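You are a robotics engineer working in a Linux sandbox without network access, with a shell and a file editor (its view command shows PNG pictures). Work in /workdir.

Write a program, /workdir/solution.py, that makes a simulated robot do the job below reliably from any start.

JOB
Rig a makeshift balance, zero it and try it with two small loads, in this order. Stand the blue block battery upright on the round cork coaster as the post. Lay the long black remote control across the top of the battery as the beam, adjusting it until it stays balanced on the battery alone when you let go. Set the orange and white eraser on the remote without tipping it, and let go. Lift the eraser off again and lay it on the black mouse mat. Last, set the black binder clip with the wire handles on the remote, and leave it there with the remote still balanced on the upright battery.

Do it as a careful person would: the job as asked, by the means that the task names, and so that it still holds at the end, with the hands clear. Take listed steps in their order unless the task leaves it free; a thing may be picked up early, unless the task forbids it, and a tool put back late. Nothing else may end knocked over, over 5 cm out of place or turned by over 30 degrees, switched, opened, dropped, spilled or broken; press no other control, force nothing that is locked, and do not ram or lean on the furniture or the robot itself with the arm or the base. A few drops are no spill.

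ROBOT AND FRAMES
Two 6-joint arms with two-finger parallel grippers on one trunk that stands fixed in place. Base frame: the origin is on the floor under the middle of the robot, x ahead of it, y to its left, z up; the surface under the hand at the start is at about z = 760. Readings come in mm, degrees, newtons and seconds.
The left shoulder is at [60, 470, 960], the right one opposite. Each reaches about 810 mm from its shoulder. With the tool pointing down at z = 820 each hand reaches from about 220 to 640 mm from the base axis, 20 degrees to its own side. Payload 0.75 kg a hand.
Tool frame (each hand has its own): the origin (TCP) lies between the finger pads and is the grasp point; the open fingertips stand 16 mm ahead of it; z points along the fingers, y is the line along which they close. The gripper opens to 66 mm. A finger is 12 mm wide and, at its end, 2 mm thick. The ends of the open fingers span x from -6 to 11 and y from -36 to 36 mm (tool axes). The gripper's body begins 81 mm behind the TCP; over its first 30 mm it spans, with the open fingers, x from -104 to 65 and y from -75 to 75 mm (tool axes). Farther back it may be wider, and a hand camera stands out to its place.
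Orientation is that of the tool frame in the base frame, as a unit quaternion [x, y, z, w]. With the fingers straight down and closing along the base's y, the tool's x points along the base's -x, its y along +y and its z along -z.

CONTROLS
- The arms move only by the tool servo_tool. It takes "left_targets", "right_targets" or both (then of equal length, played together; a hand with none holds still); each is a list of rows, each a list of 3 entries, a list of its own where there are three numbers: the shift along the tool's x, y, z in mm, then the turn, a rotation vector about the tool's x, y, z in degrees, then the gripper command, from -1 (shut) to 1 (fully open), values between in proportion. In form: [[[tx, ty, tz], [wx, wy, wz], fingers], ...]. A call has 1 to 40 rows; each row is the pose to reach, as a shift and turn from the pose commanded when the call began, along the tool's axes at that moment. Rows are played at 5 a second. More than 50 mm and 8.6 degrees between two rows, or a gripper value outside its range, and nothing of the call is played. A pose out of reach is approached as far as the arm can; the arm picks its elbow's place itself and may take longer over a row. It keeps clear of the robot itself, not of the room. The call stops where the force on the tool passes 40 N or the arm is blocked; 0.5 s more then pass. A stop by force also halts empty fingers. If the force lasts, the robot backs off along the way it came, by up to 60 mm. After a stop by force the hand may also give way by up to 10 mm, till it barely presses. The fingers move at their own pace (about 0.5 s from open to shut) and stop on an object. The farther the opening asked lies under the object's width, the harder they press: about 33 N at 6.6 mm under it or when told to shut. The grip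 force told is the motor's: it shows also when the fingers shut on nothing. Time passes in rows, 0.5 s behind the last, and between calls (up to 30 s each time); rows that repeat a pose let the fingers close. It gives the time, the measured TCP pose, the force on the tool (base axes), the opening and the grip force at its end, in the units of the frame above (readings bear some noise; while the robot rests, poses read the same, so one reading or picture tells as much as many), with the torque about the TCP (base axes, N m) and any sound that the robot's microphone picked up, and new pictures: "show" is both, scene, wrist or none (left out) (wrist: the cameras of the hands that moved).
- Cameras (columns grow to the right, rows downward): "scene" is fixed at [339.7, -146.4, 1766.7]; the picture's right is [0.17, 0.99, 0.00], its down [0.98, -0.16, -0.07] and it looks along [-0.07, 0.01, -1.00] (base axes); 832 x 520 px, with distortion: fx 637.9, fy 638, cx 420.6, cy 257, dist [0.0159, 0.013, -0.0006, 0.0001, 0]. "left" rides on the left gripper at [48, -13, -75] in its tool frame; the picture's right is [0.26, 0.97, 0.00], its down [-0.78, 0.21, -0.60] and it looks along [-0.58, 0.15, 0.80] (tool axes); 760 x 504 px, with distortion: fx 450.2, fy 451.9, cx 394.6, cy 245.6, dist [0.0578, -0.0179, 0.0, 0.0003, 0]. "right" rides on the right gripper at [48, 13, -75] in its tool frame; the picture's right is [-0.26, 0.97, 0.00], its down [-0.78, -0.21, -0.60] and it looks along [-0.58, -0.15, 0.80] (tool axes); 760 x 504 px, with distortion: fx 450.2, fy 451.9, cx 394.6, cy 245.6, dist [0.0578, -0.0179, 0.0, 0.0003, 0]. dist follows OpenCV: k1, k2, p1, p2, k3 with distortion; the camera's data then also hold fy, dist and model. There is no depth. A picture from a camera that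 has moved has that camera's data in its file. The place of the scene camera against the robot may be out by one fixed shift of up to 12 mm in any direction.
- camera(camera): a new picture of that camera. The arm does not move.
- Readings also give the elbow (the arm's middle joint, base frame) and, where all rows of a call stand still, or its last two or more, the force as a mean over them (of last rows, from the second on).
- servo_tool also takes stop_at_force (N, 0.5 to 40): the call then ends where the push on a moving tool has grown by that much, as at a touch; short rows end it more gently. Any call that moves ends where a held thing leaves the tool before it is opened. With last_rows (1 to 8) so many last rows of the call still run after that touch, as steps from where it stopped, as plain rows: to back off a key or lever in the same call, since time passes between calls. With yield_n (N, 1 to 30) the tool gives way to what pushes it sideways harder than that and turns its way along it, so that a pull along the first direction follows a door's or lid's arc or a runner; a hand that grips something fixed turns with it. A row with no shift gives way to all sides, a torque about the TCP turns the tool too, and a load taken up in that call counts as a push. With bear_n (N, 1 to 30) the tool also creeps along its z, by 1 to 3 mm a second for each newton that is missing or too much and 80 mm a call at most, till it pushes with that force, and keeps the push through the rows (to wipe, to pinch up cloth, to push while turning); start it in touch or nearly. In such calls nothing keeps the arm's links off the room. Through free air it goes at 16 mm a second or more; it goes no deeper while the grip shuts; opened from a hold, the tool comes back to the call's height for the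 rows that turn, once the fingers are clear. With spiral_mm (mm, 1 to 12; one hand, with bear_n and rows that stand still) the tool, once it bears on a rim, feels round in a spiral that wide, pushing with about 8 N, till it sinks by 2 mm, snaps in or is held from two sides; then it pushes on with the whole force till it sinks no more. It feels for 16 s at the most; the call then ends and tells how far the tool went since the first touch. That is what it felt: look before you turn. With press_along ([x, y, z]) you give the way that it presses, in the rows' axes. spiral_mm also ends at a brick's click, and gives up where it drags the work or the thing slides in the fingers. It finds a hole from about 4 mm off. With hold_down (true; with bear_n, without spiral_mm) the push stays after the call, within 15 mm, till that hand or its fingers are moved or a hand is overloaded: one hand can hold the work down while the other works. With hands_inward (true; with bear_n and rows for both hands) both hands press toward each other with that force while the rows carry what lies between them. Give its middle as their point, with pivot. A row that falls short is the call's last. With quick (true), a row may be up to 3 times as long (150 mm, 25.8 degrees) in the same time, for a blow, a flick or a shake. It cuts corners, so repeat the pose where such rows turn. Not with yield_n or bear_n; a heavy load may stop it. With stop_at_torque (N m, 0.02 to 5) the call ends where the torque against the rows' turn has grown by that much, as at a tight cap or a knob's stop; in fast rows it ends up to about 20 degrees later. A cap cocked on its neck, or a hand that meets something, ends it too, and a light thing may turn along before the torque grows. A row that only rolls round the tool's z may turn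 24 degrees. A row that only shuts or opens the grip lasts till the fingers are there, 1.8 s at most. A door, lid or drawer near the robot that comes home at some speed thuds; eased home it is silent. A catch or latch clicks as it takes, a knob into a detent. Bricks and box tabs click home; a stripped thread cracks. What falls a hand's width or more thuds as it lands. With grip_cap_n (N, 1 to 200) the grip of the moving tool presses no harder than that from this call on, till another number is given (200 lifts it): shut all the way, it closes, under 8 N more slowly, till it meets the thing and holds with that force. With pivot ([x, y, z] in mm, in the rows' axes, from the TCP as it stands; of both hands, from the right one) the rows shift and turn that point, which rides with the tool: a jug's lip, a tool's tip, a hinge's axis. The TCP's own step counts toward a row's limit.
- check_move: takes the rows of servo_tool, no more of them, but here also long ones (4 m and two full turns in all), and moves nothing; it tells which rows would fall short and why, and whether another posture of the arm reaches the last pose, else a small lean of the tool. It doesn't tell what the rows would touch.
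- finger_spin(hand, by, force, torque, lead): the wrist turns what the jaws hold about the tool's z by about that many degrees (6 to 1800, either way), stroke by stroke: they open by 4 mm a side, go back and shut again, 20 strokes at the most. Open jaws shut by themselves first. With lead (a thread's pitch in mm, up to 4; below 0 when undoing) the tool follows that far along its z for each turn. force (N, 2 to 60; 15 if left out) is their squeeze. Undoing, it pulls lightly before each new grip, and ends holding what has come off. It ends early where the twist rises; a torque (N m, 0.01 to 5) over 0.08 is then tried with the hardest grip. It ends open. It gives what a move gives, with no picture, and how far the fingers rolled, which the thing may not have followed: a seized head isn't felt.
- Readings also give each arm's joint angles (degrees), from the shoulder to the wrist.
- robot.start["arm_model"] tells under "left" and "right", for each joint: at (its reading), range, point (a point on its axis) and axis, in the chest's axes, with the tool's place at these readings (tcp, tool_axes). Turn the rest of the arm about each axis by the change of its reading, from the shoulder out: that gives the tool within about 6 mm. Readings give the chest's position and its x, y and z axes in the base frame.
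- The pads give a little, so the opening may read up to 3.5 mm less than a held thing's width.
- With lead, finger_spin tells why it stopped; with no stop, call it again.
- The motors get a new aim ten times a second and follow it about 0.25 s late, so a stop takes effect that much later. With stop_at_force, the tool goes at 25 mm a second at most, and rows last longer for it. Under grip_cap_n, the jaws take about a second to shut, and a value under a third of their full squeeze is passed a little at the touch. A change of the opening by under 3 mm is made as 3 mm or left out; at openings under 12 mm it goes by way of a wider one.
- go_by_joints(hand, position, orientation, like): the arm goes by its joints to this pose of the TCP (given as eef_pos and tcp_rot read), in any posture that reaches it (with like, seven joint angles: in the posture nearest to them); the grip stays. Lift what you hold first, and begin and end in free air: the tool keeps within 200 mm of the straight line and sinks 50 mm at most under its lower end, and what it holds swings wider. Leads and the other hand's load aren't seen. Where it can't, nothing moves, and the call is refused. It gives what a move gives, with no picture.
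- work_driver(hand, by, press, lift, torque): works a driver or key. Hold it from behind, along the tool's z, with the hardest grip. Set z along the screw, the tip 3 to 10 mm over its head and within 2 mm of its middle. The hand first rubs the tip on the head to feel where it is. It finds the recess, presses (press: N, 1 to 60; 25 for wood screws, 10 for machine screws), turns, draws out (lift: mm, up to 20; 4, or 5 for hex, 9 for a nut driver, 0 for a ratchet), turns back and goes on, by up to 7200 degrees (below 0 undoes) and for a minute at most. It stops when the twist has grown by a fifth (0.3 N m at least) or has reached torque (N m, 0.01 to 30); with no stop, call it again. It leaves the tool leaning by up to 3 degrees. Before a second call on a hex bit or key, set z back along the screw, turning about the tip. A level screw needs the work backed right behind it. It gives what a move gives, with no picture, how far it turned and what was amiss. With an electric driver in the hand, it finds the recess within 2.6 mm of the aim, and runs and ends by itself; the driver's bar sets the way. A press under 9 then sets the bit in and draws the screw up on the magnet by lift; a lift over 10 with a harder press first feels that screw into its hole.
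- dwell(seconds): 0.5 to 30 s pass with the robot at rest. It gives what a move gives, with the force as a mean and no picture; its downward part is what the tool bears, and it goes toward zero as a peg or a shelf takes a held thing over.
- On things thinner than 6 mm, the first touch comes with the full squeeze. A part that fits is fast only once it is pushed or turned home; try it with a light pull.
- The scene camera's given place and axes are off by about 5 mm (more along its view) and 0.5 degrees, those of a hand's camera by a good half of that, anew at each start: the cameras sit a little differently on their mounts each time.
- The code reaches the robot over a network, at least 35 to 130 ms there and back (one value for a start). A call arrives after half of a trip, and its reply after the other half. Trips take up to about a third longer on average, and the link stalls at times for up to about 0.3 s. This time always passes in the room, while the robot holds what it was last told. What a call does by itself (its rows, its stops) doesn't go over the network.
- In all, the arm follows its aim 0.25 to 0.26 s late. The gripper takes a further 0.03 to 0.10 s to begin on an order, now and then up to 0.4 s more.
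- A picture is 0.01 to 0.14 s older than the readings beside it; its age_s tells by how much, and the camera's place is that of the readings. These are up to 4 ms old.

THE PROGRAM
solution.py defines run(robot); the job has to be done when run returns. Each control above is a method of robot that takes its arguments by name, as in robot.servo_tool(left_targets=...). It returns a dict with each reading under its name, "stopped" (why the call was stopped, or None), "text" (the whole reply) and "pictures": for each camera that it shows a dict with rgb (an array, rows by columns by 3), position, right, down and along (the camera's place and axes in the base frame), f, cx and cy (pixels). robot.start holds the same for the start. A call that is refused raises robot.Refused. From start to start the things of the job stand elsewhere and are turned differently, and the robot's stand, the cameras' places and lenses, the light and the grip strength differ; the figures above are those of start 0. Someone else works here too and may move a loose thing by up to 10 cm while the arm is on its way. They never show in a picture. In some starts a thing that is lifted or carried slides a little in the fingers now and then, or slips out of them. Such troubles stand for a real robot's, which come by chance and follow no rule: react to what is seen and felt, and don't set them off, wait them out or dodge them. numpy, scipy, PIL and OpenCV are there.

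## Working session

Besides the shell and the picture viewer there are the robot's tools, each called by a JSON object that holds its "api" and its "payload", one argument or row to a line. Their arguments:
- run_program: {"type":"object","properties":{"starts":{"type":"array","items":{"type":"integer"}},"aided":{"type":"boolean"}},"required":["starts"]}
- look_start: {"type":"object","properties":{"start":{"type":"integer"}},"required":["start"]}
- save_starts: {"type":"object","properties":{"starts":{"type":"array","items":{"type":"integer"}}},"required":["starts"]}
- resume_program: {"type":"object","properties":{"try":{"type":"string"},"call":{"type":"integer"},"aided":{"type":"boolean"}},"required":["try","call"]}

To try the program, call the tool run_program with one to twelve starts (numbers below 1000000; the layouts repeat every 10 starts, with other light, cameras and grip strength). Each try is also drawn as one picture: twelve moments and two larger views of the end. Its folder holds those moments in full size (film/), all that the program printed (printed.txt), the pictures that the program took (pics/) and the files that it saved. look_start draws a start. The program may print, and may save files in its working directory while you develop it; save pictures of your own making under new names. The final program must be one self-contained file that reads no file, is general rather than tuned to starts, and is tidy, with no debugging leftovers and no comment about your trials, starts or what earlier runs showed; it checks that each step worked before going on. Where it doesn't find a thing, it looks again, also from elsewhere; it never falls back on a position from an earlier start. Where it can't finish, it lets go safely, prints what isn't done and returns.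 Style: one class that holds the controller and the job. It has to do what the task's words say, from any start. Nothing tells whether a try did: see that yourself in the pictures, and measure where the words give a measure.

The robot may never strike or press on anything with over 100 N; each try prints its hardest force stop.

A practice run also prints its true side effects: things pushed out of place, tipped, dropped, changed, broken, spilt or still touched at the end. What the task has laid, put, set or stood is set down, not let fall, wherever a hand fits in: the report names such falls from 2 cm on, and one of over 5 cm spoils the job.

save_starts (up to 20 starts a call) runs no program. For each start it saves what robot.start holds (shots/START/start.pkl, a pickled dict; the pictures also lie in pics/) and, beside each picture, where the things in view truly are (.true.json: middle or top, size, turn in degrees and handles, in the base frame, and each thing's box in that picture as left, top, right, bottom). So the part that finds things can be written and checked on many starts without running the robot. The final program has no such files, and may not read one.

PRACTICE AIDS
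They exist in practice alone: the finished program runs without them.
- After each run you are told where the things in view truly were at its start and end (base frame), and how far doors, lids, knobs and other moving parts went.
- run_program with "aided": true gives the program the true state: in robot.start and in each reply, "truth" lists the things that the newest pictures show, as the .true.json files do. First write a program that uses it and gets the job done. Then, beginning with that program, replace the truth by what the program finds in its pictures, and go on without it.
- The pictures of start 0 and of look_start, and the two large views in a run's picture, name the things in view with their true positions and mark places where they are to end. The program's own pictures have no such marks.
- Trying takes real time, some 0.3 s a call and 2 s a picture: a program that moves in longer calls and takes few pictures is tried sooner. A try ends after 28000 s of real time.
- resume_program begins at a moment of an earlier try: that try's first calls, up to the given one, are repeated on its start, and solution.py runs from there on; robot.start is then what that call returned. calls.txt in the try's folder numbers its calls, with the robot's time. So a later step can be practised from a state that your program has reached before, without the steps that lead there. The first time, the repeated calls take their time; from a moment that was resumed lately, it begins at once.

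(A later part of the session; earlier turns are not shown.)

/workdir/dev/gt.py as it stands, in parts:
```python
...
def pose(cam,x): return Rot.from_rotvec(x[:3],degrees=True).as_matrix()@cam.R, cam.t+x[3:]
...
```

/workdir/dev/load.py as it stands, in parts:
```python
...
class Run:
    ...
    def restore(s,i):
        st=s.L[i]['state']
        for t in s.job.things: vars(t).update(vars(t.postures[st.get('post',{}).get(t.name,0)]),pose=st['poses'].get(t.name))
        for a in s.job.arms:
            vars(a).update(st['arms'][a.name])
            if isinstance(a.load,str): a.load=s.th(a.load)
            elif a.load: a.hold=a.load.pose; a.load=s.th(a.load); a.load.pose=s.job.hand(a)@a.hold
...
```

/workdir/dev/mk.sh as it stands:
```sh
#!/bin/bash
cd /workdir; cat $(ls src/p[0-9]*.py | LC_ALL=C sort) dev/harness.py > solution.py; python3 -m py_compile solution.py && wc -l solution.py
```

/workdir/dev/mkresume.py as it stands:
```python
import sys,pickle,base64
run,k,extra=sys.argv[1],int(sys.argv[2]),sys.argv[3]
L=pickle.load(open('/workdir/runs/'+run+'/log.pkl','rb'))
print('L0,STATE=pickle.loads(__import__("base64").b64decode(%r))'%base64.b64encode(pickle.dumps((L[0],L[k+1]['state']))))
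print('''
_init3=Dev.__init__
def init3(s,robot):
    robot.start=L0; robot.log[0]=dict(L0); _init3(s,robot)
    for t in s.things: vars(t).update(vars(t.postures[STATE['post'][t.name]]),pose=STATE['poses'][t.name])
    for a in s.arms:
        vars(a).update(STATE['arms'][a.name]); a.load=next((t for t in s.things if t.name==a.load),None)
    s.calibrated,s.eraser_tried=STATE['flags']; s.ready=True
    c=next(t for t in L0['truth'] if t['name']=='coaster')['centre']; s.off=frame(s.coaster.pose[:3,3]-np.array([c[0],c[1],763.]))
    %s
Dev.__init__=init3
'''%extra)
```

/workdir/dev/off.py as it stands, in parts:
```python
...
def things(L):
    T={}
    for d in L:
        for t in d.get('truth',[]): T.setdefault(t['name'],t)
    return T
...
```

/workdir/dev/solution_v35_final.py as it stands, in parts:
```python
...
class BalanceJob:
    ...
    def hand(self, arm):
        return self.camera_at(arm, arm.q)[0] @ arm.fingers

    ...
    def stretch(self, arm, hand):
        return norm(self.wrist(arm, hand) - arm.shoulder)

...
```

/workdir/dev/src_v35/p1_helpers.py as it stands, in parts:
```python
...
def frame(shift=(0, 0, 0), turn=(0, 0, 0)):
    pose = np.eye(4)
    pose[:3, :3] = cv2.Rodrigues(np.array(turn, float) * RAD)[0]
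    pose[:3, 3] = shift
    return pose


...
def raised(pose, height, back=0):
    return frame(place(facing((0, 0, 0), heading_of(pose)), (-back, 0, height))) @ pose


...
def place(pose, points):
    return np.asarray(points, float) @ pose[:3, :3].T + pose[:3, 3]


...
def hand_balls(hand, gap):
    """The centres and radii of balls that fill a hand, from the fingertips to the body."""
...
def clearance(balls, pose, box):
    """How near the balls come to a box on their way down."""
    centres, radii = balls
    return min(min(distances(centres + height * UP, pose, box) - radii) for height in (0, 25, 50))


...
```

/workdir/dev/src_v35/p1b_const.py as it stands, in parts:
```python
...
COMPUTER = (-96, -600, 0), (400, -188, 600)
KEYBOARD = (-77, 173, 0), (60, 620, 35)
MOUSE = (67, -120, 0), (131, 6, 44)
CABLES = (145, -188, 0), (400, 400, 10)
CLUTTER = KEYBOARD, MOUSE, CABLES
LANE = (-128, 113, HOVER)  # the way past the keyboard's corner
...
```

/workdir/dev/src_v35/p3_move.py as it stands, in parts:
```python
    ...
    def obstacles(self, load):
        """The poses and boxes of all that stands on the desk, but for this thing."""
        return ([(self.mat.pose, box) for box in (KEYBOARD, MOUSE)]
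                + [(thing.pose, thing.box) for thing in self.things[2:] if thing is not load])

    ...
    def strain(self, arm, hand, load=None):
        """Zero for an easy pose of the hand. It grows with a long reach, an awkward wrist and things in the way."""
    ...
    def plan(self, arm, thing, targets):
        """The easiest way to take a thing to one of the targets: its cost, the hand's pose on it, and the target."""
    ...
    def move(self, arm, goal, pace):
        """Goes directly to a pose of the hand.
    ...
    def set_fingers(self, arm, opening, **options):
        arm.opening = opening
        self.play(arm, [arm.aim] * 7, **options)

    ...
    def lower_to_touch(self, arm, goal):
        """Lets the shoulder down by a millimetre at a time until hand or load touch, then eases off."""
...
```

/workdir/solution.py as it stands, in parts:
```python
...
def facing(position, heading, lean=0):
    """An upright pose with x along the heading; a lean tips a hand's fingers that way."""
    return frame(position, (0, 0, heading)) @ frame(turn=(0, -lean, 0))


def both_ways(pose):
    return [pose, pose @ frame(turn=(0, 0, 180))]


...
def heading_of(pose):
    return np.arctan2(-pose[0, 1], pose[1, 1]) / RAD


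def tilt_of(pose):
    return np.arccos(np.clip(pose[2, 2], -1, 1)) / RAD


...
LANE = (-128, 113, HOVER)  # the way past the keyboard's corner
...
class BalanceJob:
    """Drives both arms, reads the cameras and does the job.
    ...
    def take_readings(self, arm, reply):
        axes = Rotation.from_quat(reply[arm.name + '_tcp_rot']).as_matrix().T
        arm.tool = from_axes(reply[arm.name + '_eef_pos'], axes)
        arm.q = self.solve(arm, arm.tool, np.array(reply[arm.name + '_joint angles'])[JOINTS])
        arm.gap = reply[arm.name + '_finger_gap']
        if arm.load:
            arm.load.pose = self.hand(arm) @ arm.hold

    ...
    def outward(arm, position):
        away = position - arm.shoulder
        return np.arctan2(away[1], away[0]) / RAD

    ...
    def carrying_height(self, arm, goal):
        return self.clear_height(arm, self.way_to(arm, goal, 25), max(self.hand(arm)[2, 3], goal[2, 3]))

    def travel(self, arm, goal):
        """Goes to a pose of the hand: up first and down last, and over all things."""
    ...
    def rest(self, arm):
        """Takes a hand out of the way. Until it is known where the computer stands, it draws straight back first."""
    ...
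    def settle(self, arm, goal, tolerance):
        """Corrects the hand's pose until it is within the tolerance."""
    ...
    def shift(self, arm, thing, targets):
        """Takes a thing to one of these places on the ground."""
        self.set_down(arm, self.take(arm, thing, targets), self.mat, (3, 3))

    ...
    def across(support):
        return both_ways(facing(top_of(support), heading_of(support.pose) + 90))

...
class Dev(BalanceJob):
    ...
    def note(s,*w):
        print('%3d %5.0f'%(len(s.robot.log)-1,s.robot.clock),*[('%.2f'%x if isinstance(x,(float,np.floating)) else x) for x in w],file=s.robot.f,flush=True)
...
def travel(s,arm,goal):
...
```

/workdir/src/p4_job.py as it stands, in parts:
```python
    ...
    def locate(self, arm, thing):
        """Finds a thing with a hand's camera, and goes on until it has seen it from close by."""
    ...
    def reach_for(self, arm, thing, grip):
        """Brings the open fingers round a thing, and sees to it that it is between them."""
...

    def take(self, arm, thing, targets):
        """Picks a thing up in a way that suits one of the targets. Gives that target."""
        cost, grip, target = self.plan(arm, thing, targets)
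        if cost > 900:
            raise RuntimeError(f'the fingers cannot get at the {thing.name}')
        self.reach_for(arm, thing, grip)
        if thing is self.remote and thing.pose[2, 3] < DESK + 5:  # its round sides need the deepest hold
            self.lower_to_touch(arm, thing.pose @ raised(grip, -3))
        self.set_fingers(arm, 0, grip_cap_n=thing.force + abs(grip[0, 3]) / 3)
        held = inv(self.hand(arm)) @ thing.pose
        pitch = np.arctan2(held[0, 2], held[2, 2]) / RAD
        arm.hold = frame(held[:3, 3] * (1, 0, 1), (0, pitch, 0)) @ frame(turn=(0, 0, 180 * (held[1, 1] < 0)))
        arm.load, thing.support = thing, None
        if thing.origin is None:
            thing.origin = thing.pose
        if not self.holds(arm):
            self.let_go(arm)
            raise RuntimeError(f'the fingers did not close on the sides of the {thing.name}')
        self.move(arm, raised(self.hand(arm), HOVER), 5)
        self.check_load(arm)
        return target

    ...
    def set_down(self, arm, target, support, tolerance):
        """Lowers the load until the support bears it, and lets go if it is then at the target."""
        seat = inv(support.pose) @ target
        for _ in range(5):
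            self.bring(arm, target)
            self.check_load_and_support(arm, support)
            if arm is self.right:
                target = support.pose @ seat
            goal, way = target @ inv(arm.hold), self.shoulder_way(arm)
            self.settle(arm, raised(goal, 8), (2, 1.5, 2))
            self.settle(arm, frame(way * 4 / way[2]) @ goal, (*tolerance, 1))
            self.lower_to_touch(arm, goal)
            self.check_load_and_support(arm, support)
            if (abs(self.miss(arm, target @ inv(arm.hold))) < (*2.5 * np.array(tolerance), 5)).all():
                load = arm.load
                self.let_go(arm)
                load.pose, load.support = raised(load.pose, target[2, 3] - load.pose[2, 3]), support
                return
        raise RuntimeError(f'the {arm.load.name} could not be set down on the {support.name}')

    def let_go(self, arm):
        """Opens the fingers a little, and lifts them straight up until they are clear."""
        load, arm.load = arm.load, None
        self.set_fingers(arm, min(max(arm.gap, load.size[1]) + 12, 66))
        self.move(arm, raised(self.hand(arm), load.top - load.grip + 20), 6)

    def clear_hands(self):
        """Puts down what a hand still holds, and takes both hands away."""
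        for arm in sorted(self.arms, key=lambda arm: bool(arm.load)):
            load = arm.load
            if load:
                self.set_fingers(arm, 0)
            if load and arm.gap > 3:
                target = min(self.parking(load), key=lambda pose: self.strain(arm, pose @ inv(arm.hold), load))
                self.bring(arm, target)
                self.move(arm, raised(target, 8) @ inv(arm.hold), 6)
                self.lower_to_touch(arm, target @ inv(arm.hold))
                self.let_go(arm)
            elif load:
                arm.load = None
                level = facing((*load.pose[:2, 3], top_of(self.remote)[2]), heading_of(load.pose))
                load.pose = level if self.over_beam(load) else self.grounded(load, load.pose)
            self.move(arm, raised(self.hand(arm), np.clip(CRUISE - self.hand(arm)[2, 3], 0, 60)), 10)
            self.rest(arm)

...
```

```bash
cd /workdir; python3 - <<'E'
import re
def sub(f,a,b,n=1):
    s=open(f).read(); assert s.count(a)==n,(f,a,s.count(a)); open(f,'w').write(s.replace(a,b))
sub('src/p1_helpers.py',"KEYBOARD = (-77, 173, 0), (60, 620, 35)\n","KEYBOARD = (-84, 170, 0), (60, 620, 23)\nKEYS = (-77, 173, 0), (60, 620, 35)\n") if 'KEYBOARD =' in open('src/p1_helpers.py').read() else sub('src/p1b_const.py',"KEYBOARD = (-77, 173, 0), (60, 620, 35)\n","KEYBOARD = (-84, 170, 0), (60, 620, 23)\nKEYS = (-77, 173, 0), (60, 620, 35)\n")
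f='src/p1b_const.py' if 'CLUTTER =' in open('src/p1b_const.py').read() else 'src/p1_helpers.py'
sub(f,"CLUTTER = KEYBOARD, MOUSE, CABLES","CLUTTER = KEYS, MOUSE, CABLES")
sub('src/p3_move.py',"for box in (KEYBOARD, MOUSE)]","for box in (KEYBOARD, KEYS, MOUSE)]")
f='src/p4_job.py'
sub(f,'''    def take(self, arm, thing, targets):
        """Picks a thing up in a way that suits one of the targets. Gives that target."""
        cost, grip, target = self.plan(arm, thing, targets)
        if cost > 900:
''','''    def pinch(self, thing, grip):
        """How far the ends of the open fingers would reach into what lies beside a thing."""
        ends = [part[:4] for part in hand_balls(thing.pose @ grip, thing.size[1] + 14)]
        return max(0, *(-clearance(ends, pose, box) for pose, box in self.obstacles(thing)))

    def make_room(self, arm, thing, grip):
        """A finger that has too little room comes down right beside the thing, which is then drawn into the open.

        Gives whether that was done.
        """
        aside = min((0, -5, 5), key=lambda y: self.pinch(thing, frame((0, y, 0)) @ grip) + abs(y) / 5)
        above = frame((0, aside, thing.top - thing.grip + 3)) @ grip
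        if not aside or self.strain(arm, thing.pose @ above, thing) > 400:
            return False
        self.reach_for(arm, thing, above)
        for depth in (6, 11):
            self.move(arm, thing.pose @ raised(above, -depth), 6)
        self.set_fingers(arm, 0, grip_cap_n=thing.force)
        self.move(arm, thing.pose @ frame((0, 2 * aside, -10)) @ above, 4)
        self.let_go(arm, thing)
        self.locate(arm, thing)
        return True

    def take(self, arm, thing, targets):
        """Picks a thing up in a way that suits one of the targets. Gives that target."""
        for _ in range(3):
            cost, grip, target = self.plan(arm, thing, targets)
            if not self.make_room(arm, thing, grip):
                break
        if cost > 900:
''')
sub(f,'''            self.let_go(arm)
            raise RuntimeError(f'the fingers did not''','''            self.let_go(arm, thing)
            raise RuntimeError(f'the fingers did not''')
sub(f,'''                load = arm.load
                self.let_go(arm)
                load.pose''','''                self.let_go(arm, load)
                load.pose''')
sub(f,"        seat = inv(support.pose) @ target\n","        load, seat = arm.load, inv(support.pose) @ target\n")
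sub(f,"f'the {arm.load.name} could not be set down","f'the {load.name} could not be set down")
sub(f,'''    def let_go(self, arm):
        """Opens the fingers a little, and lifts them straight up until they are clear."""
        load, arm.load = arm.load, None
        self.set_fingers(arm, min(max(arm.gap, load.size[1]) + 12, 66))
        self.move(arm, raised(self.hand(arm), load.top - load.grip + 20), 6)
''','''    def let_go(self, arm, thing):
        """Opens the fingers a little, and lifts them straight up until they are clear."""
        arm.load = None
        self.set_fingers(arm, min(max(arm.gap, thing.size[1]) + 12, 66))
        self.move(arm, raised(self.hand(arm), thing.top - thing.grip + 20), 6)
''')
sub(f,'''                self.lower_to_touch(arm, target @ inv(arm.hold))
                self.let_go(arm)
''','''                self.lower_to_touch(arm, target @ inv(arm.hold))
                self.let_go(arm, load)
''')
E
grep -n "let_go\|KEYS\|KEYBOARD" src/*.py dev/harness.py; sed -n 120,145p dev/harness.py
cat > dev/t_room.py <<'E'
# For every take in the logged runs: would make_room fire, and how do plan and carry change with the case box?
exec(open('/workdir/dev/load.py').read())
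import sys
for d in sorted(glob.glob('/workdir/runs/0[23][0-9]_start*')):
    name=os.path.basename(d)
    if name[:3] not in sys.argv[1:] or not os.path.exists(d+'/log.pkl'): continue
    R=Run(name); j=R.job; out=[]
    for k,l in enumerate(R.L):
        if 'grip_cap_n' in (l.get('kw') or {}):
            R.restore(k); a=j.left if 'left_targets' in l['kw'] else j.right
            th=min(j.things[2:],key=lambda t:norm(place(t.pose,(0,0,t.grip))-j.hand(a)[:3,3]))
            g=inv(th.pose)@j.hand(a); g[:3,3]=(round(g[0,3]/15)*15,0,th.grip)
            ends=[p[:4] for p in hand_balls(th.pose@g,th.size[1]+14)]
            room=min(clearance(ends,p,b) for p,b in j.obstacles(th))
            aside=min((0,-5,5),key=lambda y:j.pinch(th,frame((0,y,0))@g)+abs(y)/5)
            out.append('%s %.0f%s'%(th.name[:3],room,' ASIDE%d'%aside if aside else ''))
    print(name,'; '.join(out))
E
python3 dev/t_room.py 027 028 029 030 035
```

```text
src/p1b_const.py:30:KEYBOARD = (-84, 170, 0), (60, 620, 23)
src/p1b_const.py:31:KEYS = (-77, 173, 0), (60, 620, 35)
src/p1b_const.py:34:CLUTTER = KEYS, MOUSE, CABLES
src/p3_move.py:25:        return ([(self.mat.pose, box) for box in (KEYBOARD, KEYS, MOUSE)]
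src/p4_job.py:158:        self.let_go(arm, thing)
src/p4_job.py:181:            self.let_go(arm, thing)
src/p4_job.py:250:                self.let_go(arm, load)
src/p4_job.py:255:    def let_go(self, arm, thing):
src/p4_job.py:272:                self.let_go(arm, load)
        for swing,d in ((0,120+.4*th.size[0]),(45,120),(-45,120),(0,50)):
            g=s.vantage(a,p,s.outward(a,p)+swing,5,d)
            if s.strain(a,g)<400: s.travel(a,g); s.look(a); s.note('fallen view',a.name,swing,d)
        s.rest(a)
    raise Quit

# ---- pre-moves: the robot itself puts a thing elsewhere, then forgets it
PRE={}
_progress=Dev.progress
def progress(s):
    if s.calibrated and getattr(s,'pre',None):
        (name,(dx,dy)),s.pre=s.pre,None; th=next(t for t in s.things if t.name==name); arm=s.right
        s.locate(arm,th); old=th.pose
        if th is s.battery: vars(th).update(vars(TURNED_BATTERY),pose=th.pose@frame(turn=(0,0,90)))
        s.shift(arm,th,[frame((dx,dy,0))@th.pose]); s.rest(arm)
        vars(th).update(vars(th.postures[0]),pose=old,origin=None,support=None); s.robot.event('PREMOVED',name)
    return _progress(s)
Dev.progress=progress
_init2=Dev.__init__
def init2(s,robot):
    _init2(s,robot); s.pre=PRE.get(round(robot.start['right_eef_pos'][0],1))
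Dev.__init__=init2
027_start150 bat 55; rem 10; era 29; era 4; bin 22
028_start150 era 11; rem 22; era 19; era 4; bin 31
029_start161 bat 54; rem 26; era 26; era 4; bin 24
029_start162 bat 56; rem 27; era 23; era 4; bin 24
029_start163 bat 55; rem 18; era 23; era 5; bin 22
029_start164 bat 54; rem 21; era 28; era 4; bin 36
029_start165 bat 52; rem 13; era 25; era 5; bin 23
029_start166 bat 54; rem 13; era 25; era 4; bin 22
029_start167 bat 53; rem 19; era 22; era 4; bin 23; bin 39
029_start168 bat 53; rem 21; era 24; era 4; bin 33
029_start169 bat 55; rem 2; era 23; era 4; bin 21
029_start172 bat 55; rem 27; era 24; era 4; bin 21
029_start173 bat 55; rem 19; era 28; era 5; bin 21
030_start161 bat 55; rem 26; era 25; era 4; bin 23
030_start165 bat 52; rem 8; era 23; era 5; bin 22
030_start167 bat 53; rem 19; era 24; era 4; bin 23
030_start174 bat 55; rem 21; era 19; era 22; era 5; bin 21
030_start175 bat 53; rem 13; era 25; era 5; bin 20
030_start176 bat 54; rem 13; era 25; era 4; bin 22
030_start177 bat 52; rem 19; era 24; era 4; bin 23
030_start178 bat 53; rem 22; era 25; era 5; bin 22
030_start179 bat 55; rem 17; era 22; era 5; bin 23
030_start180 bat 54; rem 10; era 28; era 4; bin 23
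030_start182 bat 54; rem 8; era 29; era 5; bin 24
030_start183 bat 55; rem 18; era 26; era 5; era 37; bin 22
035_start210 bat 55; rem 10; era 28; era 6; bin 24
035_start211 bat 54; rem 26; era 27; era 5; bin 24
035_start212 bat 53; rem 27; era 27; era 5; bin 23
035_start213 bat 55; rem 18; era 30; era 5; bin 56
035_start214 bat 55; rem 21; era 23; era 5; bin 21
035_start215 bat 52
035_start216 bat 55; rem 13; era 23; era 4; bin 22
035_start217 bat 52; rem 19; era 25; era 4; bin 23
035_start218 bat 53; rem 22; era 24; era 4; bin 24
035_start219 bat 55; bat 11; bat 35; bat 37; bat 40; rem 17; era 25; era 28; era 4; bin 23
035_start220 bat 55; rem -2 ASIDE-5; era 31; era 5; bin 23
035_start221 bat 55; rem 4; era 26; era 4; bin 21
```

```bash
cd /workdir; cat > dev/t_case.py <<'E'
exec(open('/workdir/dev/load.py').read())
K0=KEYBOARD
for name in ['035_start%d'%k for k in range(210,222)]+['030_start165','030_start182','029_start169']:
    R=Run(name); j=R.job
    k=next((k for k,l in enumerate(R.L) if 'grip_cap_n' in (l.get('kw') or {}) and 'left_targets' in l['kw']),None)
    if k is None: continue
    out=[]
    for KEYBOARD in (KEYS,K0):
        R.restore(k); a=j.left; c,g,t=j.plan(a,j.remote,j.across(j.battery))
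        R.restore(k+3); lane=place(j.mat.pose,LANE)
        hand=facing(lane,j.outward(a,lane)+180*(a.hold[1,1]<0))@inv(a.hold)
        out.append('cost %4.0f off %3.0f lean %.0f carry %.0f'%(c,g[0,3],tilt_of(g),j.carrying_height(a,hand)+a.hold[2,3]*0-760-j.remote.grip))
    print(name,' | '.join(out))
E
python3 dev/t_case.py; dev/mk.sh; python3 dev/mkresume.py 035_start215 116 "s.battery.support=s.coaster" >> solution.py
cat >> solution.py <<'E'
_mr=BalanceJob.make_room
def mr(s,arm,th,grip):
    n=len(s.robot.log); r=_mr(s,arm,th,grip)
    if r:
        s.note('made room',th.name)
        for d in s.robot.log[n:]:
            if 'left_eef_pos' in d and 'state' in d:
                a=Record(**vars(arm)); a.load=None; s.take_readings(a,d); s.note('    ',place(inv(d['state']['poses'][th.name]),s.hand(a)[:3,3]),d[arm.name+'_contact_force'],a.gap)
    return r
Dev.make_room=mr
E
```

```text
035_start210 cost   12 off   0 lean 27 carry 26 | cost   12 off   0 lean 27 carry 26
035_start211 cost    0 off   0 lean 15 carry 25 | cost    0 off   0 lean 15 carry 25
035_start212 cost   21 off   0 lean 36 carry 27 | cost   21 off   0 lean 36 carry 27
035_start213 cost  130 off   0 lean 24 carry 26 | cost  130 off   0 lean 24 carry 26
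035_start214 cost    0 off   0 lean 15 carry 25 | cost    0 off   0 lean 15 carry 25
035_start216 cost    0 off   0 lean 15 carry 26 | cost    0 off   0 lean 15 carry 26
035_start217 cost    9 off   0 lean 24 carry 26 | cost    9 off   0 lean 24 carry 26
035_start218 cost    9 off   0 lean 24 carry 25 | cost    9 off   0 lean 24 carry 25
035_start219 cost   21 off   0 lean 36 carry 27 | cost   21 off   0 lean 36 carry 27
035_start220 cost  115 off   0 lean 24 carry 26 | cost  126 off   0 lean 27 carry 26
035_start221 cost    0 off   0 lean 15 carry 25 | cost    0 off   0 lean 15 carry 33
030_start165 cost   10 off   0 lean 24 carry 26 | cost   10 off   0 lean 24 carry 34
030_start182 cost   21 off   0 lean 36 carry 46 | cost   21 off   0 lean 36 carry 46
029_start169 cost  182 off   0 lean 33 carry 27 | cost  118 off   0 lean 36 carry 27
1490 solution.py
```

{"api": "resume_program", "payload": {
  "try": "035_start215",
  "call": 116,
  "aided": true
}}

```text
start 215: the program ran to its end; ended at 706 s after 214 calls; force stops 0; side effects: none; picture: runs/037_start215/film.png
truly, at the start (base frame, mm): block battery middle [460.0, -130.0, 787.0], turned -90.0 degrees; coaster middle [480.0, -10.0, 766.0], turned -90.0 degrees; remote control middle [336.0, 164.0, 769.0], turned -179.0 degrees; eraser middle [380.0, 0.0, 769.0], turned -90.0 degrees; mouse mat middle [471.0, -93.0, 761.0], turned -91.0 degrees; binder clip middle [380.0, -110.0, 771.0], turned 0.0 degrees; number pad dot key middle [410.0, 116.0, 785.0], slid to -0.0 (shut 0.0, open 4.0); number pad enter key middle [420.0, 97.0, 786.0], slid to -0.0 (shut 0.0, open 4.0); number pad zero key middle [410.0, 145.0, 785.0], slid to -0.0 (shut 0.0, open 4.0); number pad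 three key middle [429.0, 116.0, 786.0], slid to -0.0 (shut 0.0, open 4.0); number pad two key middle [429.0, 135.0, 786.0], slid to -0.0 (shut 0.0, open 4.0); number pad one key middle [429.0, 154.0, 786.0], slid to -0.0 (shut 0.0, open 4.0); number pad six key middle [448.0, 116.0, 787.0], slid to -0.0 (shut 0.0, open 4.0); right key middle [409.0, 178.0, 785.0], slid to -0.0 (shut 0.0, open 4.0); number pad five key middle [448.0, 135.0, 787.0], slid to -0.0 (shut 0.0, open 4.0); number pad plus key middle [458.0, 97.0, 788.0], slid to -0.0 (shut 0.0, open 4.0)
truly, at the end (base frame, mm): block battery middle [481.0, -10.0, 793.0], turned -48.0 degrees; coaster middle [481.0, -10.0, 766.0], turned -90.0 degrees; remote control middle [480.0, -8.0, 826.0], turned -138.0 degrees; eraser middle [473.0, -138.0, 769.0], turned 179.0 degrees; mouse mat middle [472.0, -92.0, 761.0], turned -91.0 degrees; binder clip middle [490.0, 0.0, 841.0], turned -49.0 degrees; second alt key middle [408.0, 314.0, 785.0], slid to -0.0 (shut 0.0, open 4.0); fn key middle [408.0, 290.0, 785.0], slid to -0.0 (shut 0.0, open 4.0); menu key middle [409.0, 266.0, 785.0], slid to -0.0 (shut 0.0, open 4.0); second ctrl key middle [409.0, 242.0, 785.0], slid to -0.0 (shut 0.0, open 4.0); dot key middle [427.0, 311.0, 786.0], slid to -0.0 (shut 0.0, open 4.0); slash key middle [427.0, 292.0, 786.0], slid to -0.0 (shut 0.0, open 4.0); comma key middle [427.0, 331.0, 786.0], slid to -0.0 (shut 0.0, open 4.0); space key middle [408.0, 385.0, 785.0], slid to -0.0 (shut 0.0, open 4.0); m key middle [427.0, 350.0, 786.0], slid to -0.0 (shut 0.0, open 4.0); second shift key middle [428.0, 257.0, 786.0], slid to -0.0 (shut 0.0, open 4.0)
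truly, parts that move: number pad dot key slides from 0 (shut) to 4 (open) mm: -0 at the start, -0 to -0 on the way, -0 at the end; number pad enter key slides from 0 (shut) to 4 (open) mm: -0 at the start, -0 to -0 on the way, -0 at the end; number pad zero key slides from 0 (shut) to 4 (open) mm: -0 at the start, -0 to -0 on the way, -0 at the end; number pad three key slides from 0 (shut) to 4 (open) mm: -0 at the start, -0 to -0 on the way, -0 at the end; number pad two key slides from 0 (shut) to 4 (open) mm: -0 at the start, -0 to -0 on the way, -0 at the end; number pad one key slides from 0 (shut) to 4 (open) mm: -0 at the start, -0 to -0 on the way, -0 at the end; number pad six key slides from 0 (shut) to 4 (open) mm: -0 at the start, -0 to -0 on the way, -0 at the end; right key slides from 0 (shut) to 4 (open) mm: -0 at the start, -0 to -0 on the way, -0 at the end
key 295.6
The job is done.
calls 215 pictures 41 real 424 s events 2
```

```bash
cd /workdir; head -48 runs/037_start215/trace.txt | cut -c1-170; grep EVENT runs/037_start215/trace.txt
```

```text
  3   264   spot right battery 0.94/0.52/0.51 at [484.9  -7.3 769.0] 42 tilt 0.0 | true-est [-0.7 -0.3 -0.4] yaw 0 tilt 0
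  3   264 PROGRESS 2
  5   275 plan remote control 0.00 cost 9 lean 24 heading -88>-48 strain 0 0
  9   285   measure left battery 0.85 at [483.2  -6.1 768.8] 42 tilt 0.0 | true-est [-0.2 -2.4 -0.2] yaw -0 tilt 0
 12   293   spot left remote control 0.94/0.65 at [ 361.2  228.8  760.1] -88 tilt 0.1 | true-est [ 0.8  1.3 -0.0] yaw -1 tilt 0
 14   298   spot left remote control 0.94/0.64 at [ 360.4  228.3  759.9] -88 tilt 0.1 | true-est [ 0.3  2.2  0.2] yaw -1 tilt 0
 14   298 plan remote control -45.00 cost 705 lean 12 heading -88>-48 strain 317 0
 17   309   measure left remote control 0.85 at [ 360.2  226.6  760.4] -88 tilt 0.1 | true-est [-1.4  2.5 -0.2] yaw -1 tilt 0
 29   328   measure left remote control 0.78 at [ 360.3  227.0  760.8] -88 tilt 0.1 | true-est [-1.0  2.3 -0.6] yaw -1 tilt 0
EVENT 32 334s MOVED remote control [-4.0 -1.0  0.0] tilt 0>0 yaw -179.0>-177.0 at [354.0, 225.0, 769.0]
EVENT 33 336s MOVED remote control [-9.0  1.0  0.0] tilt 0>0 yaw -177.0>-176.0 at [345.0, 226.0, 769.0]
 38   350   spot left remote control 1.00/0.93 at [ 348.3  227.8  760.2] -86 tilt 0.1 | true-est [-0.2  1.3 -0.0] yaw -0 tilt 0
 38   350 made room remote control
 38   350      [-63.4  -7.1 125.7] [-4.7, 1.8, -2.0] 60.10
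 38   350      [-61.3  -6.0  51.8] [-2.2, 0.7, 0.0] 60.10
 38   350      [-44.6  -4.7  38.2] [0.0, 0.3, -2.4] 60.10
 38   350      [-42.9  -5.9  24.9] [-4.6, 2.1, -0.8] 60.10
 38   350      [-44.7  -4.5  25.4] [2.5, -0.7, -1.2] 60.10
 38   350      [-44.2  -5.2  22.1] [0.1, -0.3, -0.8] 60.10
 38   350      [-43.5  -4.2  21.8] [-0.3, -0.4, 0.4] 60.10
 38   350      [-45.2  -5.9  18.4] [3.3, -1.8, -0.4] 60.10
 38   350      [-45.7  -6.1  17.5] [4.8, -2.5, -4.2] 60.10
 38   350      [-45.9  -5.2  18.7] [2.4, 0.1, -3.4] 60.10
 38   350      [-44.2  -4.9  21.9] [4.0, -2.5, -1.8] 60.10
 38   350      [-44.1  -4.7  21.7] [-0.6, -1.0, -0.7] 60.10
 38   350      [-44.8  -5.4  20.8] [-5.2, 1.6, -1.9] 60.10
 38   350      [-45.1  -4.4  15.4] [-1.1, -1.4, -2.6] 60.10
 38   350      [-45.5  -5.6   8.7] [-2.3, 0.8, -3.8] 60.10
 38   350      [-45.0  -5.6   9.0] [4.5, -2.6, -0.6] 45.70
 38   350      [-45.7 -14.8   9.8] [2.5, -0.9, 0.2] 45.70
 38   350      [-45.3 -14.8  10.0] [1.2, -1.2, -2.8] 57.60
 38   350      [-45.2 -14.8  41.6] [-0.7, -0.9, -2.0] 57.60
 38   350      [-48.3 -14.1 123.5] [2.7, 0.0, -0.1] 65.50
 38   350      [-50.5 -83.7 163.8] [2.0, -2.9, 0.5] 65.50
 38   350 plan remote control 0.00 cost 9 lean 24 heading -86>-48 strain 0 0
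 41   362   measure left remote control 0.88 at [ 347.4  226.9  760.3] -86 tilt 0.1 | true-est [-1.0  2.2 -0.2] yaw 0 tilt 0
 47   372   measure left remote control 0.90 at [ 347.7  226.7  760.8] -86 tilt 0.2 | true-est [-1.2  2.0 -0.6] yaw 0 tilt 0
 57   380 touch 10 steps [-1.0 -0.4  2.4] > [-1.1 -1.7 -1.2]
 60   385   load remote control gap 45.40 loose 0.81 at [ 346.0  226.8  774.3] -86 tilt 0.5 | true-est [-1.1  2.7 -1.2] yaw -1 tilt 0
 60   385      tight 0.81
 68   414   load remote control gap 45.40 loose 0.83 at [483.3  -6.0 833.5] -48 tilt 0.3 | true-est [ 0.2  0.2 -1.4] yaw -0 tilt 0
 68   414      tight 0.81
 69   414   measure right battery 0.84 at [485.8  -7.0 768.6] 38 tilt 0.0 | true-est [-1.6 -0.0  0.0] yaw 4 tilt 0
 84   430 touch 11 steps [-0.0 -0.0  3.3] > [ 0.4  0.4  1.6]
 85   430   load remote control gap 45.40 loose 0.83 at [483.7  -6.1 818.9] -48 tilt 0.5 | true-est [-0.2  0.0 -1.8] yaw -0 tilt 0
 85   430      tight 0.81
 86   430   measure right battery 0.67 at [486.1  -7.3 768.6] 43 tilt 0.0 | true-est [-0.8 -0.2  0.1] yaw -1 tilt 0
 93   450   spot right remote control 0.76/0.75 at [485.3  -4.7 816.9] -48 tilt 0.0 | true-est [ 0.5 -1.4  0.2] yaw -0 tilt 0
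EVENT 32 334s MOVED remote control [-4.0 -1.0  0.0] tilt 0>0 yaw -179.0>-177.0 at [354.0, 225.0, 769.0]
EVENT 33 336s MOVED remote control [-9.0  1.0  0.0] tilt 0>0 yaw -177.0>-176.0 at [345.0, 226.0, 769.0]
```

```bash
cd /workdir; cat > dev/stage.py <<'E'

_mr=BalanceJob.make_room
def mr(s,arm,th,grip):
    n=len(s.robot.log); r=_mr(s,arm,th,grip)
    if r:
        s.note('made room',th.name)
        for d in s.robot.log[n:][-14:]:
            if 'left_eef_pos' in d and 'state' in d:
                a=Record(**vars(arm)); a.load=None; s.take_readings(a,d); s.note('    ',place(inv(d['state']['poses'][th.name]),s.hand(a)[:3,3]),d[arm.name+'_contact_force'],a.gap)
    return r
Dev.make_room=mr
def shove(s,arm,th,side,by):
    """closed fingers push a thing along its y (side=+-1)"""
    s.locate(arm,th); p=th.pose
    g=min((facing((0,-side*(th.size[1]/2+14),4),t,l) for t in (0,180) for l in (0,10,20)),key=lambda g:s.strain(arm,p@g,th))
    s.travel(arm,p@raised(g,50)); s.set_fingers(arm,0); s.settle(arm,p@raised(g,10),(2,2,2)); s.settle(arm,p@g,(1.5,1,1.5))
    thick=2+.42*(min(th.top,13)-4)
    s.move(arm,p@frame((0,side*(14-thick+by-3),0))@g,3); s.settle(arm,p@frame((0,side*(14-thick+by),0))@g,(2,.7,2))
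    s.move(arm,raised(s.hand(arm),50),6); s.locate(arm,th); s.note('SHOVED',th.name,place(inv(s.mat.pose),th.pose[:3,3]),heading_of(th.pose))
_lay,_clip=Dev.lay_remote,Dev.set_clip
def lay(s):
    if not getattr(s,'staged',0):
        s.staged=1; e=s.eraser; s.locate(s.right,e)
        t=s.mat.pose@facing((ERX,170-11-GAP-22,3),0); s.shift(s.right,e,both_ways(t)); s.locate(s.right,e)
        shove(s,s.right,e,np.sign(e.pose[1,1]),170-11-GAP-place(inv(s.mat.pose),e.pose[:3,3])[1]); e.origin=e.support=None; s.rest(s.right)
        r=s.remote; s.locate(s.left,r); x,y,_=place(inv(s.mat.pose),r.pose[:3,3]); gap=-81-(y-170)*.026-x-22.85
        shove(s,s.left,r,np.sign(r.pose[0,1]),gap-RGAP); s.rest(s.left)
    _lay(s)
def clip(s):
    if s.staged==1:
        s.staged=2; c,e=s.clip,s.eraser; s.locate(s.right,e); s.locate(s.right,c)
        side=np.sign(place(inv(e.pose),c.pose[:3,3])[1]); d=11.15+16.3+GAP
        s.shift(s.right,c,both_ways(e.pose@frame((0,side*(d+12),0)))); s.locate(s.right,c)
        shove(s,s.right,c,-side*np.sign(c.pose[:3,1]@e.pose[:3,1]),abs(place(inv(e.pose),c.pose[:3,3])[1])-d); c.origin=c.support=None
        s.note('clip-eraser',place(inv(e.pose),c.pose[:3,3]))
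    _clip(s)
Dev.lay_remote,Dev.set_clip=lay,clip
E
dev/mk.sh; python3 dev/mkresume.py 035_start215 116 "s.battery.support=s.coaster" >> solution.py; cat dev/stage.py >> solution.py; echo "ERX,GAP,RGAP=-65,10,9" >> solution.py
```

```text
1490 solution.py
```

{"api": "resume_program", "payload": {
  "try": "035_start215",
  "call": 116,
  "aided": true
}}

```text
start 215: the program ran to its end; ended at 409 s after 68 calls; force stops 0; side effects: none; picture: runs/038_start215/film.png
truly, at the start (base frame, mm): block battery middle [460.0, -130.0, 787.0], turned -90.0 degrees; coaster middle [480.0, -10.0, 766.0], turned -90.0 degrees; remote control middle [336.0, 164.0, 769.0], turned -179.0 degrees; eraser middle [380.0, 0.0, 769.0], turned -90.0 degrees; mouse mat middle [471.0, -93.0, 761.0], turned -91.0 degrees; binder clip middle [380.0, -110.0, 771.0], turned 0.0 degrees; number pad dot key middle [410.0, 116.0, 785.0], slid to -0.0 (shut 0.0, open 4.0); number pad enter key middle [420.0, 97.0, 786.0], slid to -0.0 (shut 0.0, open 4.0); number pad zero key middle [410.0, 145.0, 785.0], slid to -0.0 (shut 0.0, open 4.0); number pad three key middle [429.0, 116.0, 786.0], slid to -0.0 (shut 0.0, open 4.0); number pad two key middle [429.0, 135.0, 786.0], slid to -0.0 (shut 0.0, open 4.0); number pad one key middle [429.0, 154.0, 786.0], slid to -0.0 (shut 0.0, open 4.0); number pad six key middle [448.0, 116.0, 787.0], slid to -0.0 (shut 0.0, open 4.0); right key middle [409.0, 178.0, 785.0], slid to -0.0 (shut 0.0, open 4.0); number pad five key middle [448.0, 135.0, 787.0], slid to -0.0 (shut 0.0, open 4.0); number pad plus key middle [458.0, 97.0, 788.0], slid to -0.0 (shut 0.0, open 4.0)
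truly, at the end (base frame, mm): block battery middle [480.0, -9.0, 793.0], turned -48.0 degrees; coaster middle [481.0, -9.0, 766.0], turned -90.0 degrees; remote control middle [358.0, 226.0, 769.0], turned -179.0 degrees; eraser middle [413.0, 58.0, 769.0], turned 174.0 degrees; mouse mat middle [472.0, -92.0, 761.0], turned -91.0 degrees; binder clip middle [380.0, -109.0, 771.0], turned 0.0 degrees; number pad enter key middle [420.0, 97.0, 786.0], slid to -0.0 (shut 0.0, open 4.0); number pad plus key middle [458.0, 97.0, 788.0], slid to -0.0 (shut 0.0, open 4.0); number pad dot key middle [410.0, 116.0, 785.0], slid to -0.0 (shut 0.0, open 4.0); number pad three key middle [429.0, 116.0, 786.0], slid to -0.0 (shut 0.0, open 4.0); number pad six key middle [448.0, 116.0, 787.0], slid to -0.0 (shut 0.0, open 4.0); number pad nine key middle [467.0, 117.0, 788.0], slid to -0.0 (shut 0.0, open 4.0); number pad minus key middle [486.0, 98.0, 790.0], slid to -0.0 (shut 0.0, open 4.0); number pad two key middle [429.0, 135.0, 786.0], slid to -0.0 (shut 0.0, open 4.0); number pad five key middle [448.0, 135.0, 787.0], slid to -0.0 (shut 0.0, open 4.0); number pad zero key middle [410.0, 145.0, 785.0], slid to -0.0 (shut 0.0, open 4.0)
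truly, parts that move: number pad dot key slides from 0 (shut) to 4 (open) mm: -0 at the start, -0 to -0 on the way, -0 at the end; number pad enter key slides from 0 (shut) to 4 (open) mm: -0 at the start, -0 to -0 on the way, -0 at the end; number pad zero key slides from 0 (shut) to 4 (open) mm: -0 at the start, -0 to -0 on the way, -0 at the end; number pad three key slides from 0 (shut) to 4 (open) mm: -0 at the start, -0 to -0 on the way, -0 at the end; number pad two key slides from 0 (shut) to 4 (open) mm: -0 at the start, -0 to -0 on the way, -0 at the end; number pad one key slides from 0 (shut) to 4 (open) mm: -0 at the start, -0 to -0 on the way, -0 at the end; number pad six key slides from 0 (shut) to 4 (open) mm: -0 at the start, -0 to -0 on the way, -0 at the end; right key slides from 0 (shut) to 4 (open) mm: -0 at the start, -0 to -0 on the way, -0 at the end
key 295.6
Setback: the right arm cannot reach that pose
Setback: the right arm cannot reach that pose
Setback: the right arm cannot reach that pose
Setback: the right arm cannot reach that pose
Setback: the right arm cannot reach that pose
Setback: the right arm cannot reach that pose
Setback: the right arm cannot reach that pose
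The hands could not be taken away: the right arm cannot reach that pose
Not done: balance the remote on the battery; set the eraser on the remote; lay the eraser on the mouse mat; set the binder clip on the remote.
calls 69 pictures 10 real 132 s events 2
```

```bash
cd /workdir; cat runs/038_start215/trace.txt | cut -c1-190 | head -50; cat > dev/t38.py <<'E'
exec(open('/workdir/dev/load.py').read())
R=Run('038_start215'); j=R.job
for i in range(len(R.L)-16,len(R.L)):
    d=R.L[i]
    if 'right_tcp_rot' not in d: continue
    R.restore(i); a=j.right; j.take_readings(a,d); h=j.hand(a)
    print(i,h[:3,3],'head %.0f tilt %.0f'%(heading_of(h),tilt_of(h)),'stretch %.0f'%j.stretch(a,h),a.q,d['right_contact_force'],a.gap)
print(a.limits)
E
python3 dev/t38.py
```

```text
  3   264   spot right battery 0.92/0.52/0.50 at [484.8  -7.1 769.1] 42 tilt 0.1 | true-est [-0.8 -0.5 -0.5] yaw 0 tilt 0
  3   264 PROGRESS 2
  6   271   spot right eraser 0.87/0.46 at [ 384.6    3.4  763.3] 91 tilt 0.0 | true-est [-1.4 -0.0 -0.7] yaw -1 tilt 0
  6   271 plan eraser 0.00 cost 29 lean 36 heading 91>-1 strain 0 8
  9   282   measure right eraser 0.61 at [ 386.0    2.6  763.1] 90 tilt 0.1 | true-est [-0.6  1.4 -0.5] yaw -0 tilt 0
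 15   292   measure right eraser 0.50 at [ 386.4    2.6  763.1] 90 tilt 0.2 | true-est [-0.5  1.8 -0.5] yaw 0 tilt 0
 18   297   load eraser gap 21.20 loose 0.90 at [ 384.8    2.3  776.5] 90 tilt 0.2 | true-est [ 0.8  1.2  0.1] yaw -0 tilt 0
 18   297      tight 0.89
 22   313   load eraser gap 21.20 loose 0.94 at [ 412.8   38.8  780.9] -1 tilt 0.3 | true-est [ 0.8 -0.8 -0.3] yaw -0 tilt 0
 22   313      tight 0.91
 38   330 touch 12 steps [ 0.9  1.2  4.6] > [-0.2  0.7  0.1]
 39   330   load eraser gap 21.20 loose 0.85 at [ 413.3   39.5  763.1] -1 tilt 0.6 | true-est [ 1.3 -1.5 -0.4] yaw -0 tilt 1
 39   330      tight 0.83
 44   345   spot right eraser 0.87/0.45 at [ 415.3   40.0  763.0] 0 tilt 0.0 | true-est [-0.7 -1.9 -0.4] yaw -1 tilt 0
 46   349   spot right eraser 0.87/0.46 at [ 415.4   39.7  763.1] 0 tilt 0.0 | true-est [-0.8 -1.6 -0.5] yaw -1 tilt 0
EVENT 53 375s MOVED eraser [  1.0  15.0   0.0] tilt 1>0 yaw 179.0>176.0 at [411.0, 51.0, 769.0]
EVENT 54 377s MOVED eraser [ 2.0  4.0  0.0] tilt 0>0 yaw 176.0>175.0 at [413.0, 55.0, 769.0]
 59   388 clear hands
 62   399 clear hands
 63   401 clear hands
 64   402 clear hands
 65   404 clear hands
 66   406 clear hands
 67   407 clear hands
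53 [ 416.66   39.51  769.89] head -0 tilt 20 stretch 585 [ 60.70  62.22  42.19 -19.78  68.21  66.98] [-5.5, -12.5, -0.4] 0.0
54 [ 418.40   42.66  768.70] head -0 tilt 20 stretch 589 [ 60.76  63.75  39.38 -19.81  69.51  66.74] [3.3, 3.9, 2.2] 0.0
55 [ 416.47   44.82  770.04] head -0 tilt 20 stretch 589 [ 60.95  63.76  39.07 -19.56  69.68  66.66] [-10.6, -21.4, 0.9] 0.0
56 [ 415.58   46.73  771.80] head -0 tilt 20 stretch 589 [ 61.05  63.53  39.20 -19.40  69.40  66.85] [2.4, 2.5, 1.5] 0.0
57 [ 415.04   44.84  766.04] head 0 tilt 20 stretch 588 [ 61.06  63.79  39.80 -19.65  68.94  66.69] [1.2, 2.3, 2.7] 0.0
58 [ 414.38   43.92  766.13] head 0 tilt 20 stretch 588 [ 61.02  63.61  40.08 -19.48  69.02  66.61] [3.1, 5.8, 0.3] 0.0
59 [ 414.07   43.42  811.35] head 0 tilt 20 stretch 592 [ 61.04  60.89  36.65 -18.72  75.41  64.51] [10.6, 17.6, 1.2] 0.0
60 [ 413.87   43.22  810.85] head 0 tilt 20 stretch 591 [ 61.05  60.80  36.93 -18.73  75.24  64.58] [7.0, 13.2, 0.3] 0.0
61 [ 413.97   42.83  810.74] head 0 tilt 20 stretch 591 [ 61.02  60.68  37.19 -18.74  75.10  64.59] [5.2, 11.9, -0.5] 0.0
62 [ 413.87   42.82  810.85] head 0 tilt 20 stretch 591 [ 61.03  60.63  37.27 -18.74  75.05  64.50] [4.0, 7.7, -0.6] 0.0
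63 [ 413.87   42.82  810.85] head 0 tilt 20 stretch 591 [ 61.03  60.63  37.27 -18.74  75.05  64.50] [3.9, 5.9, -0.2] 0.0
64 [ 413.87   42.82  810.95] head 0 tilt 20 stretch 591 [ 61.03  60.62  37.27 -18.74  75.06  64.49] [3.6, 6.4, -0.1] 0.0
65 [ 413.87   42.92  811.05] head 0 tilt 20 stretch 591 [ 61.03  60.65  37.18 -18.73  75.11  64.48] [2.5, 5.0, 0.4] 0.0
66 [ 413.87   42.92  811.05] head 0 tilt 20 stretch 591 [ 61.03  60.65  37.18 -18.73  75.11  64.48] [3.3, 4.7, -0.4] 0.0
67 [ 413.87   42.92  811.15] head 0 tilt 20 stretch 591 [ 61.03  60.65  37.18 -18.73  75.12  64.48] [2.4, 4.1, -1.5] 0.0
68 [ 414.00   42.92  811.24] head 0 tilt 20 stretch 591 [ 61.05  60.59  37.29 -18.85  75.02  64.55] [2.9, 4.2, -0.8] 0.0
[[-175.00 -104.00    2.00 -175.00 -105.00 -175.00]
 [ 175.00   70.00  178.00  175.00  126.00  175.00]]
```

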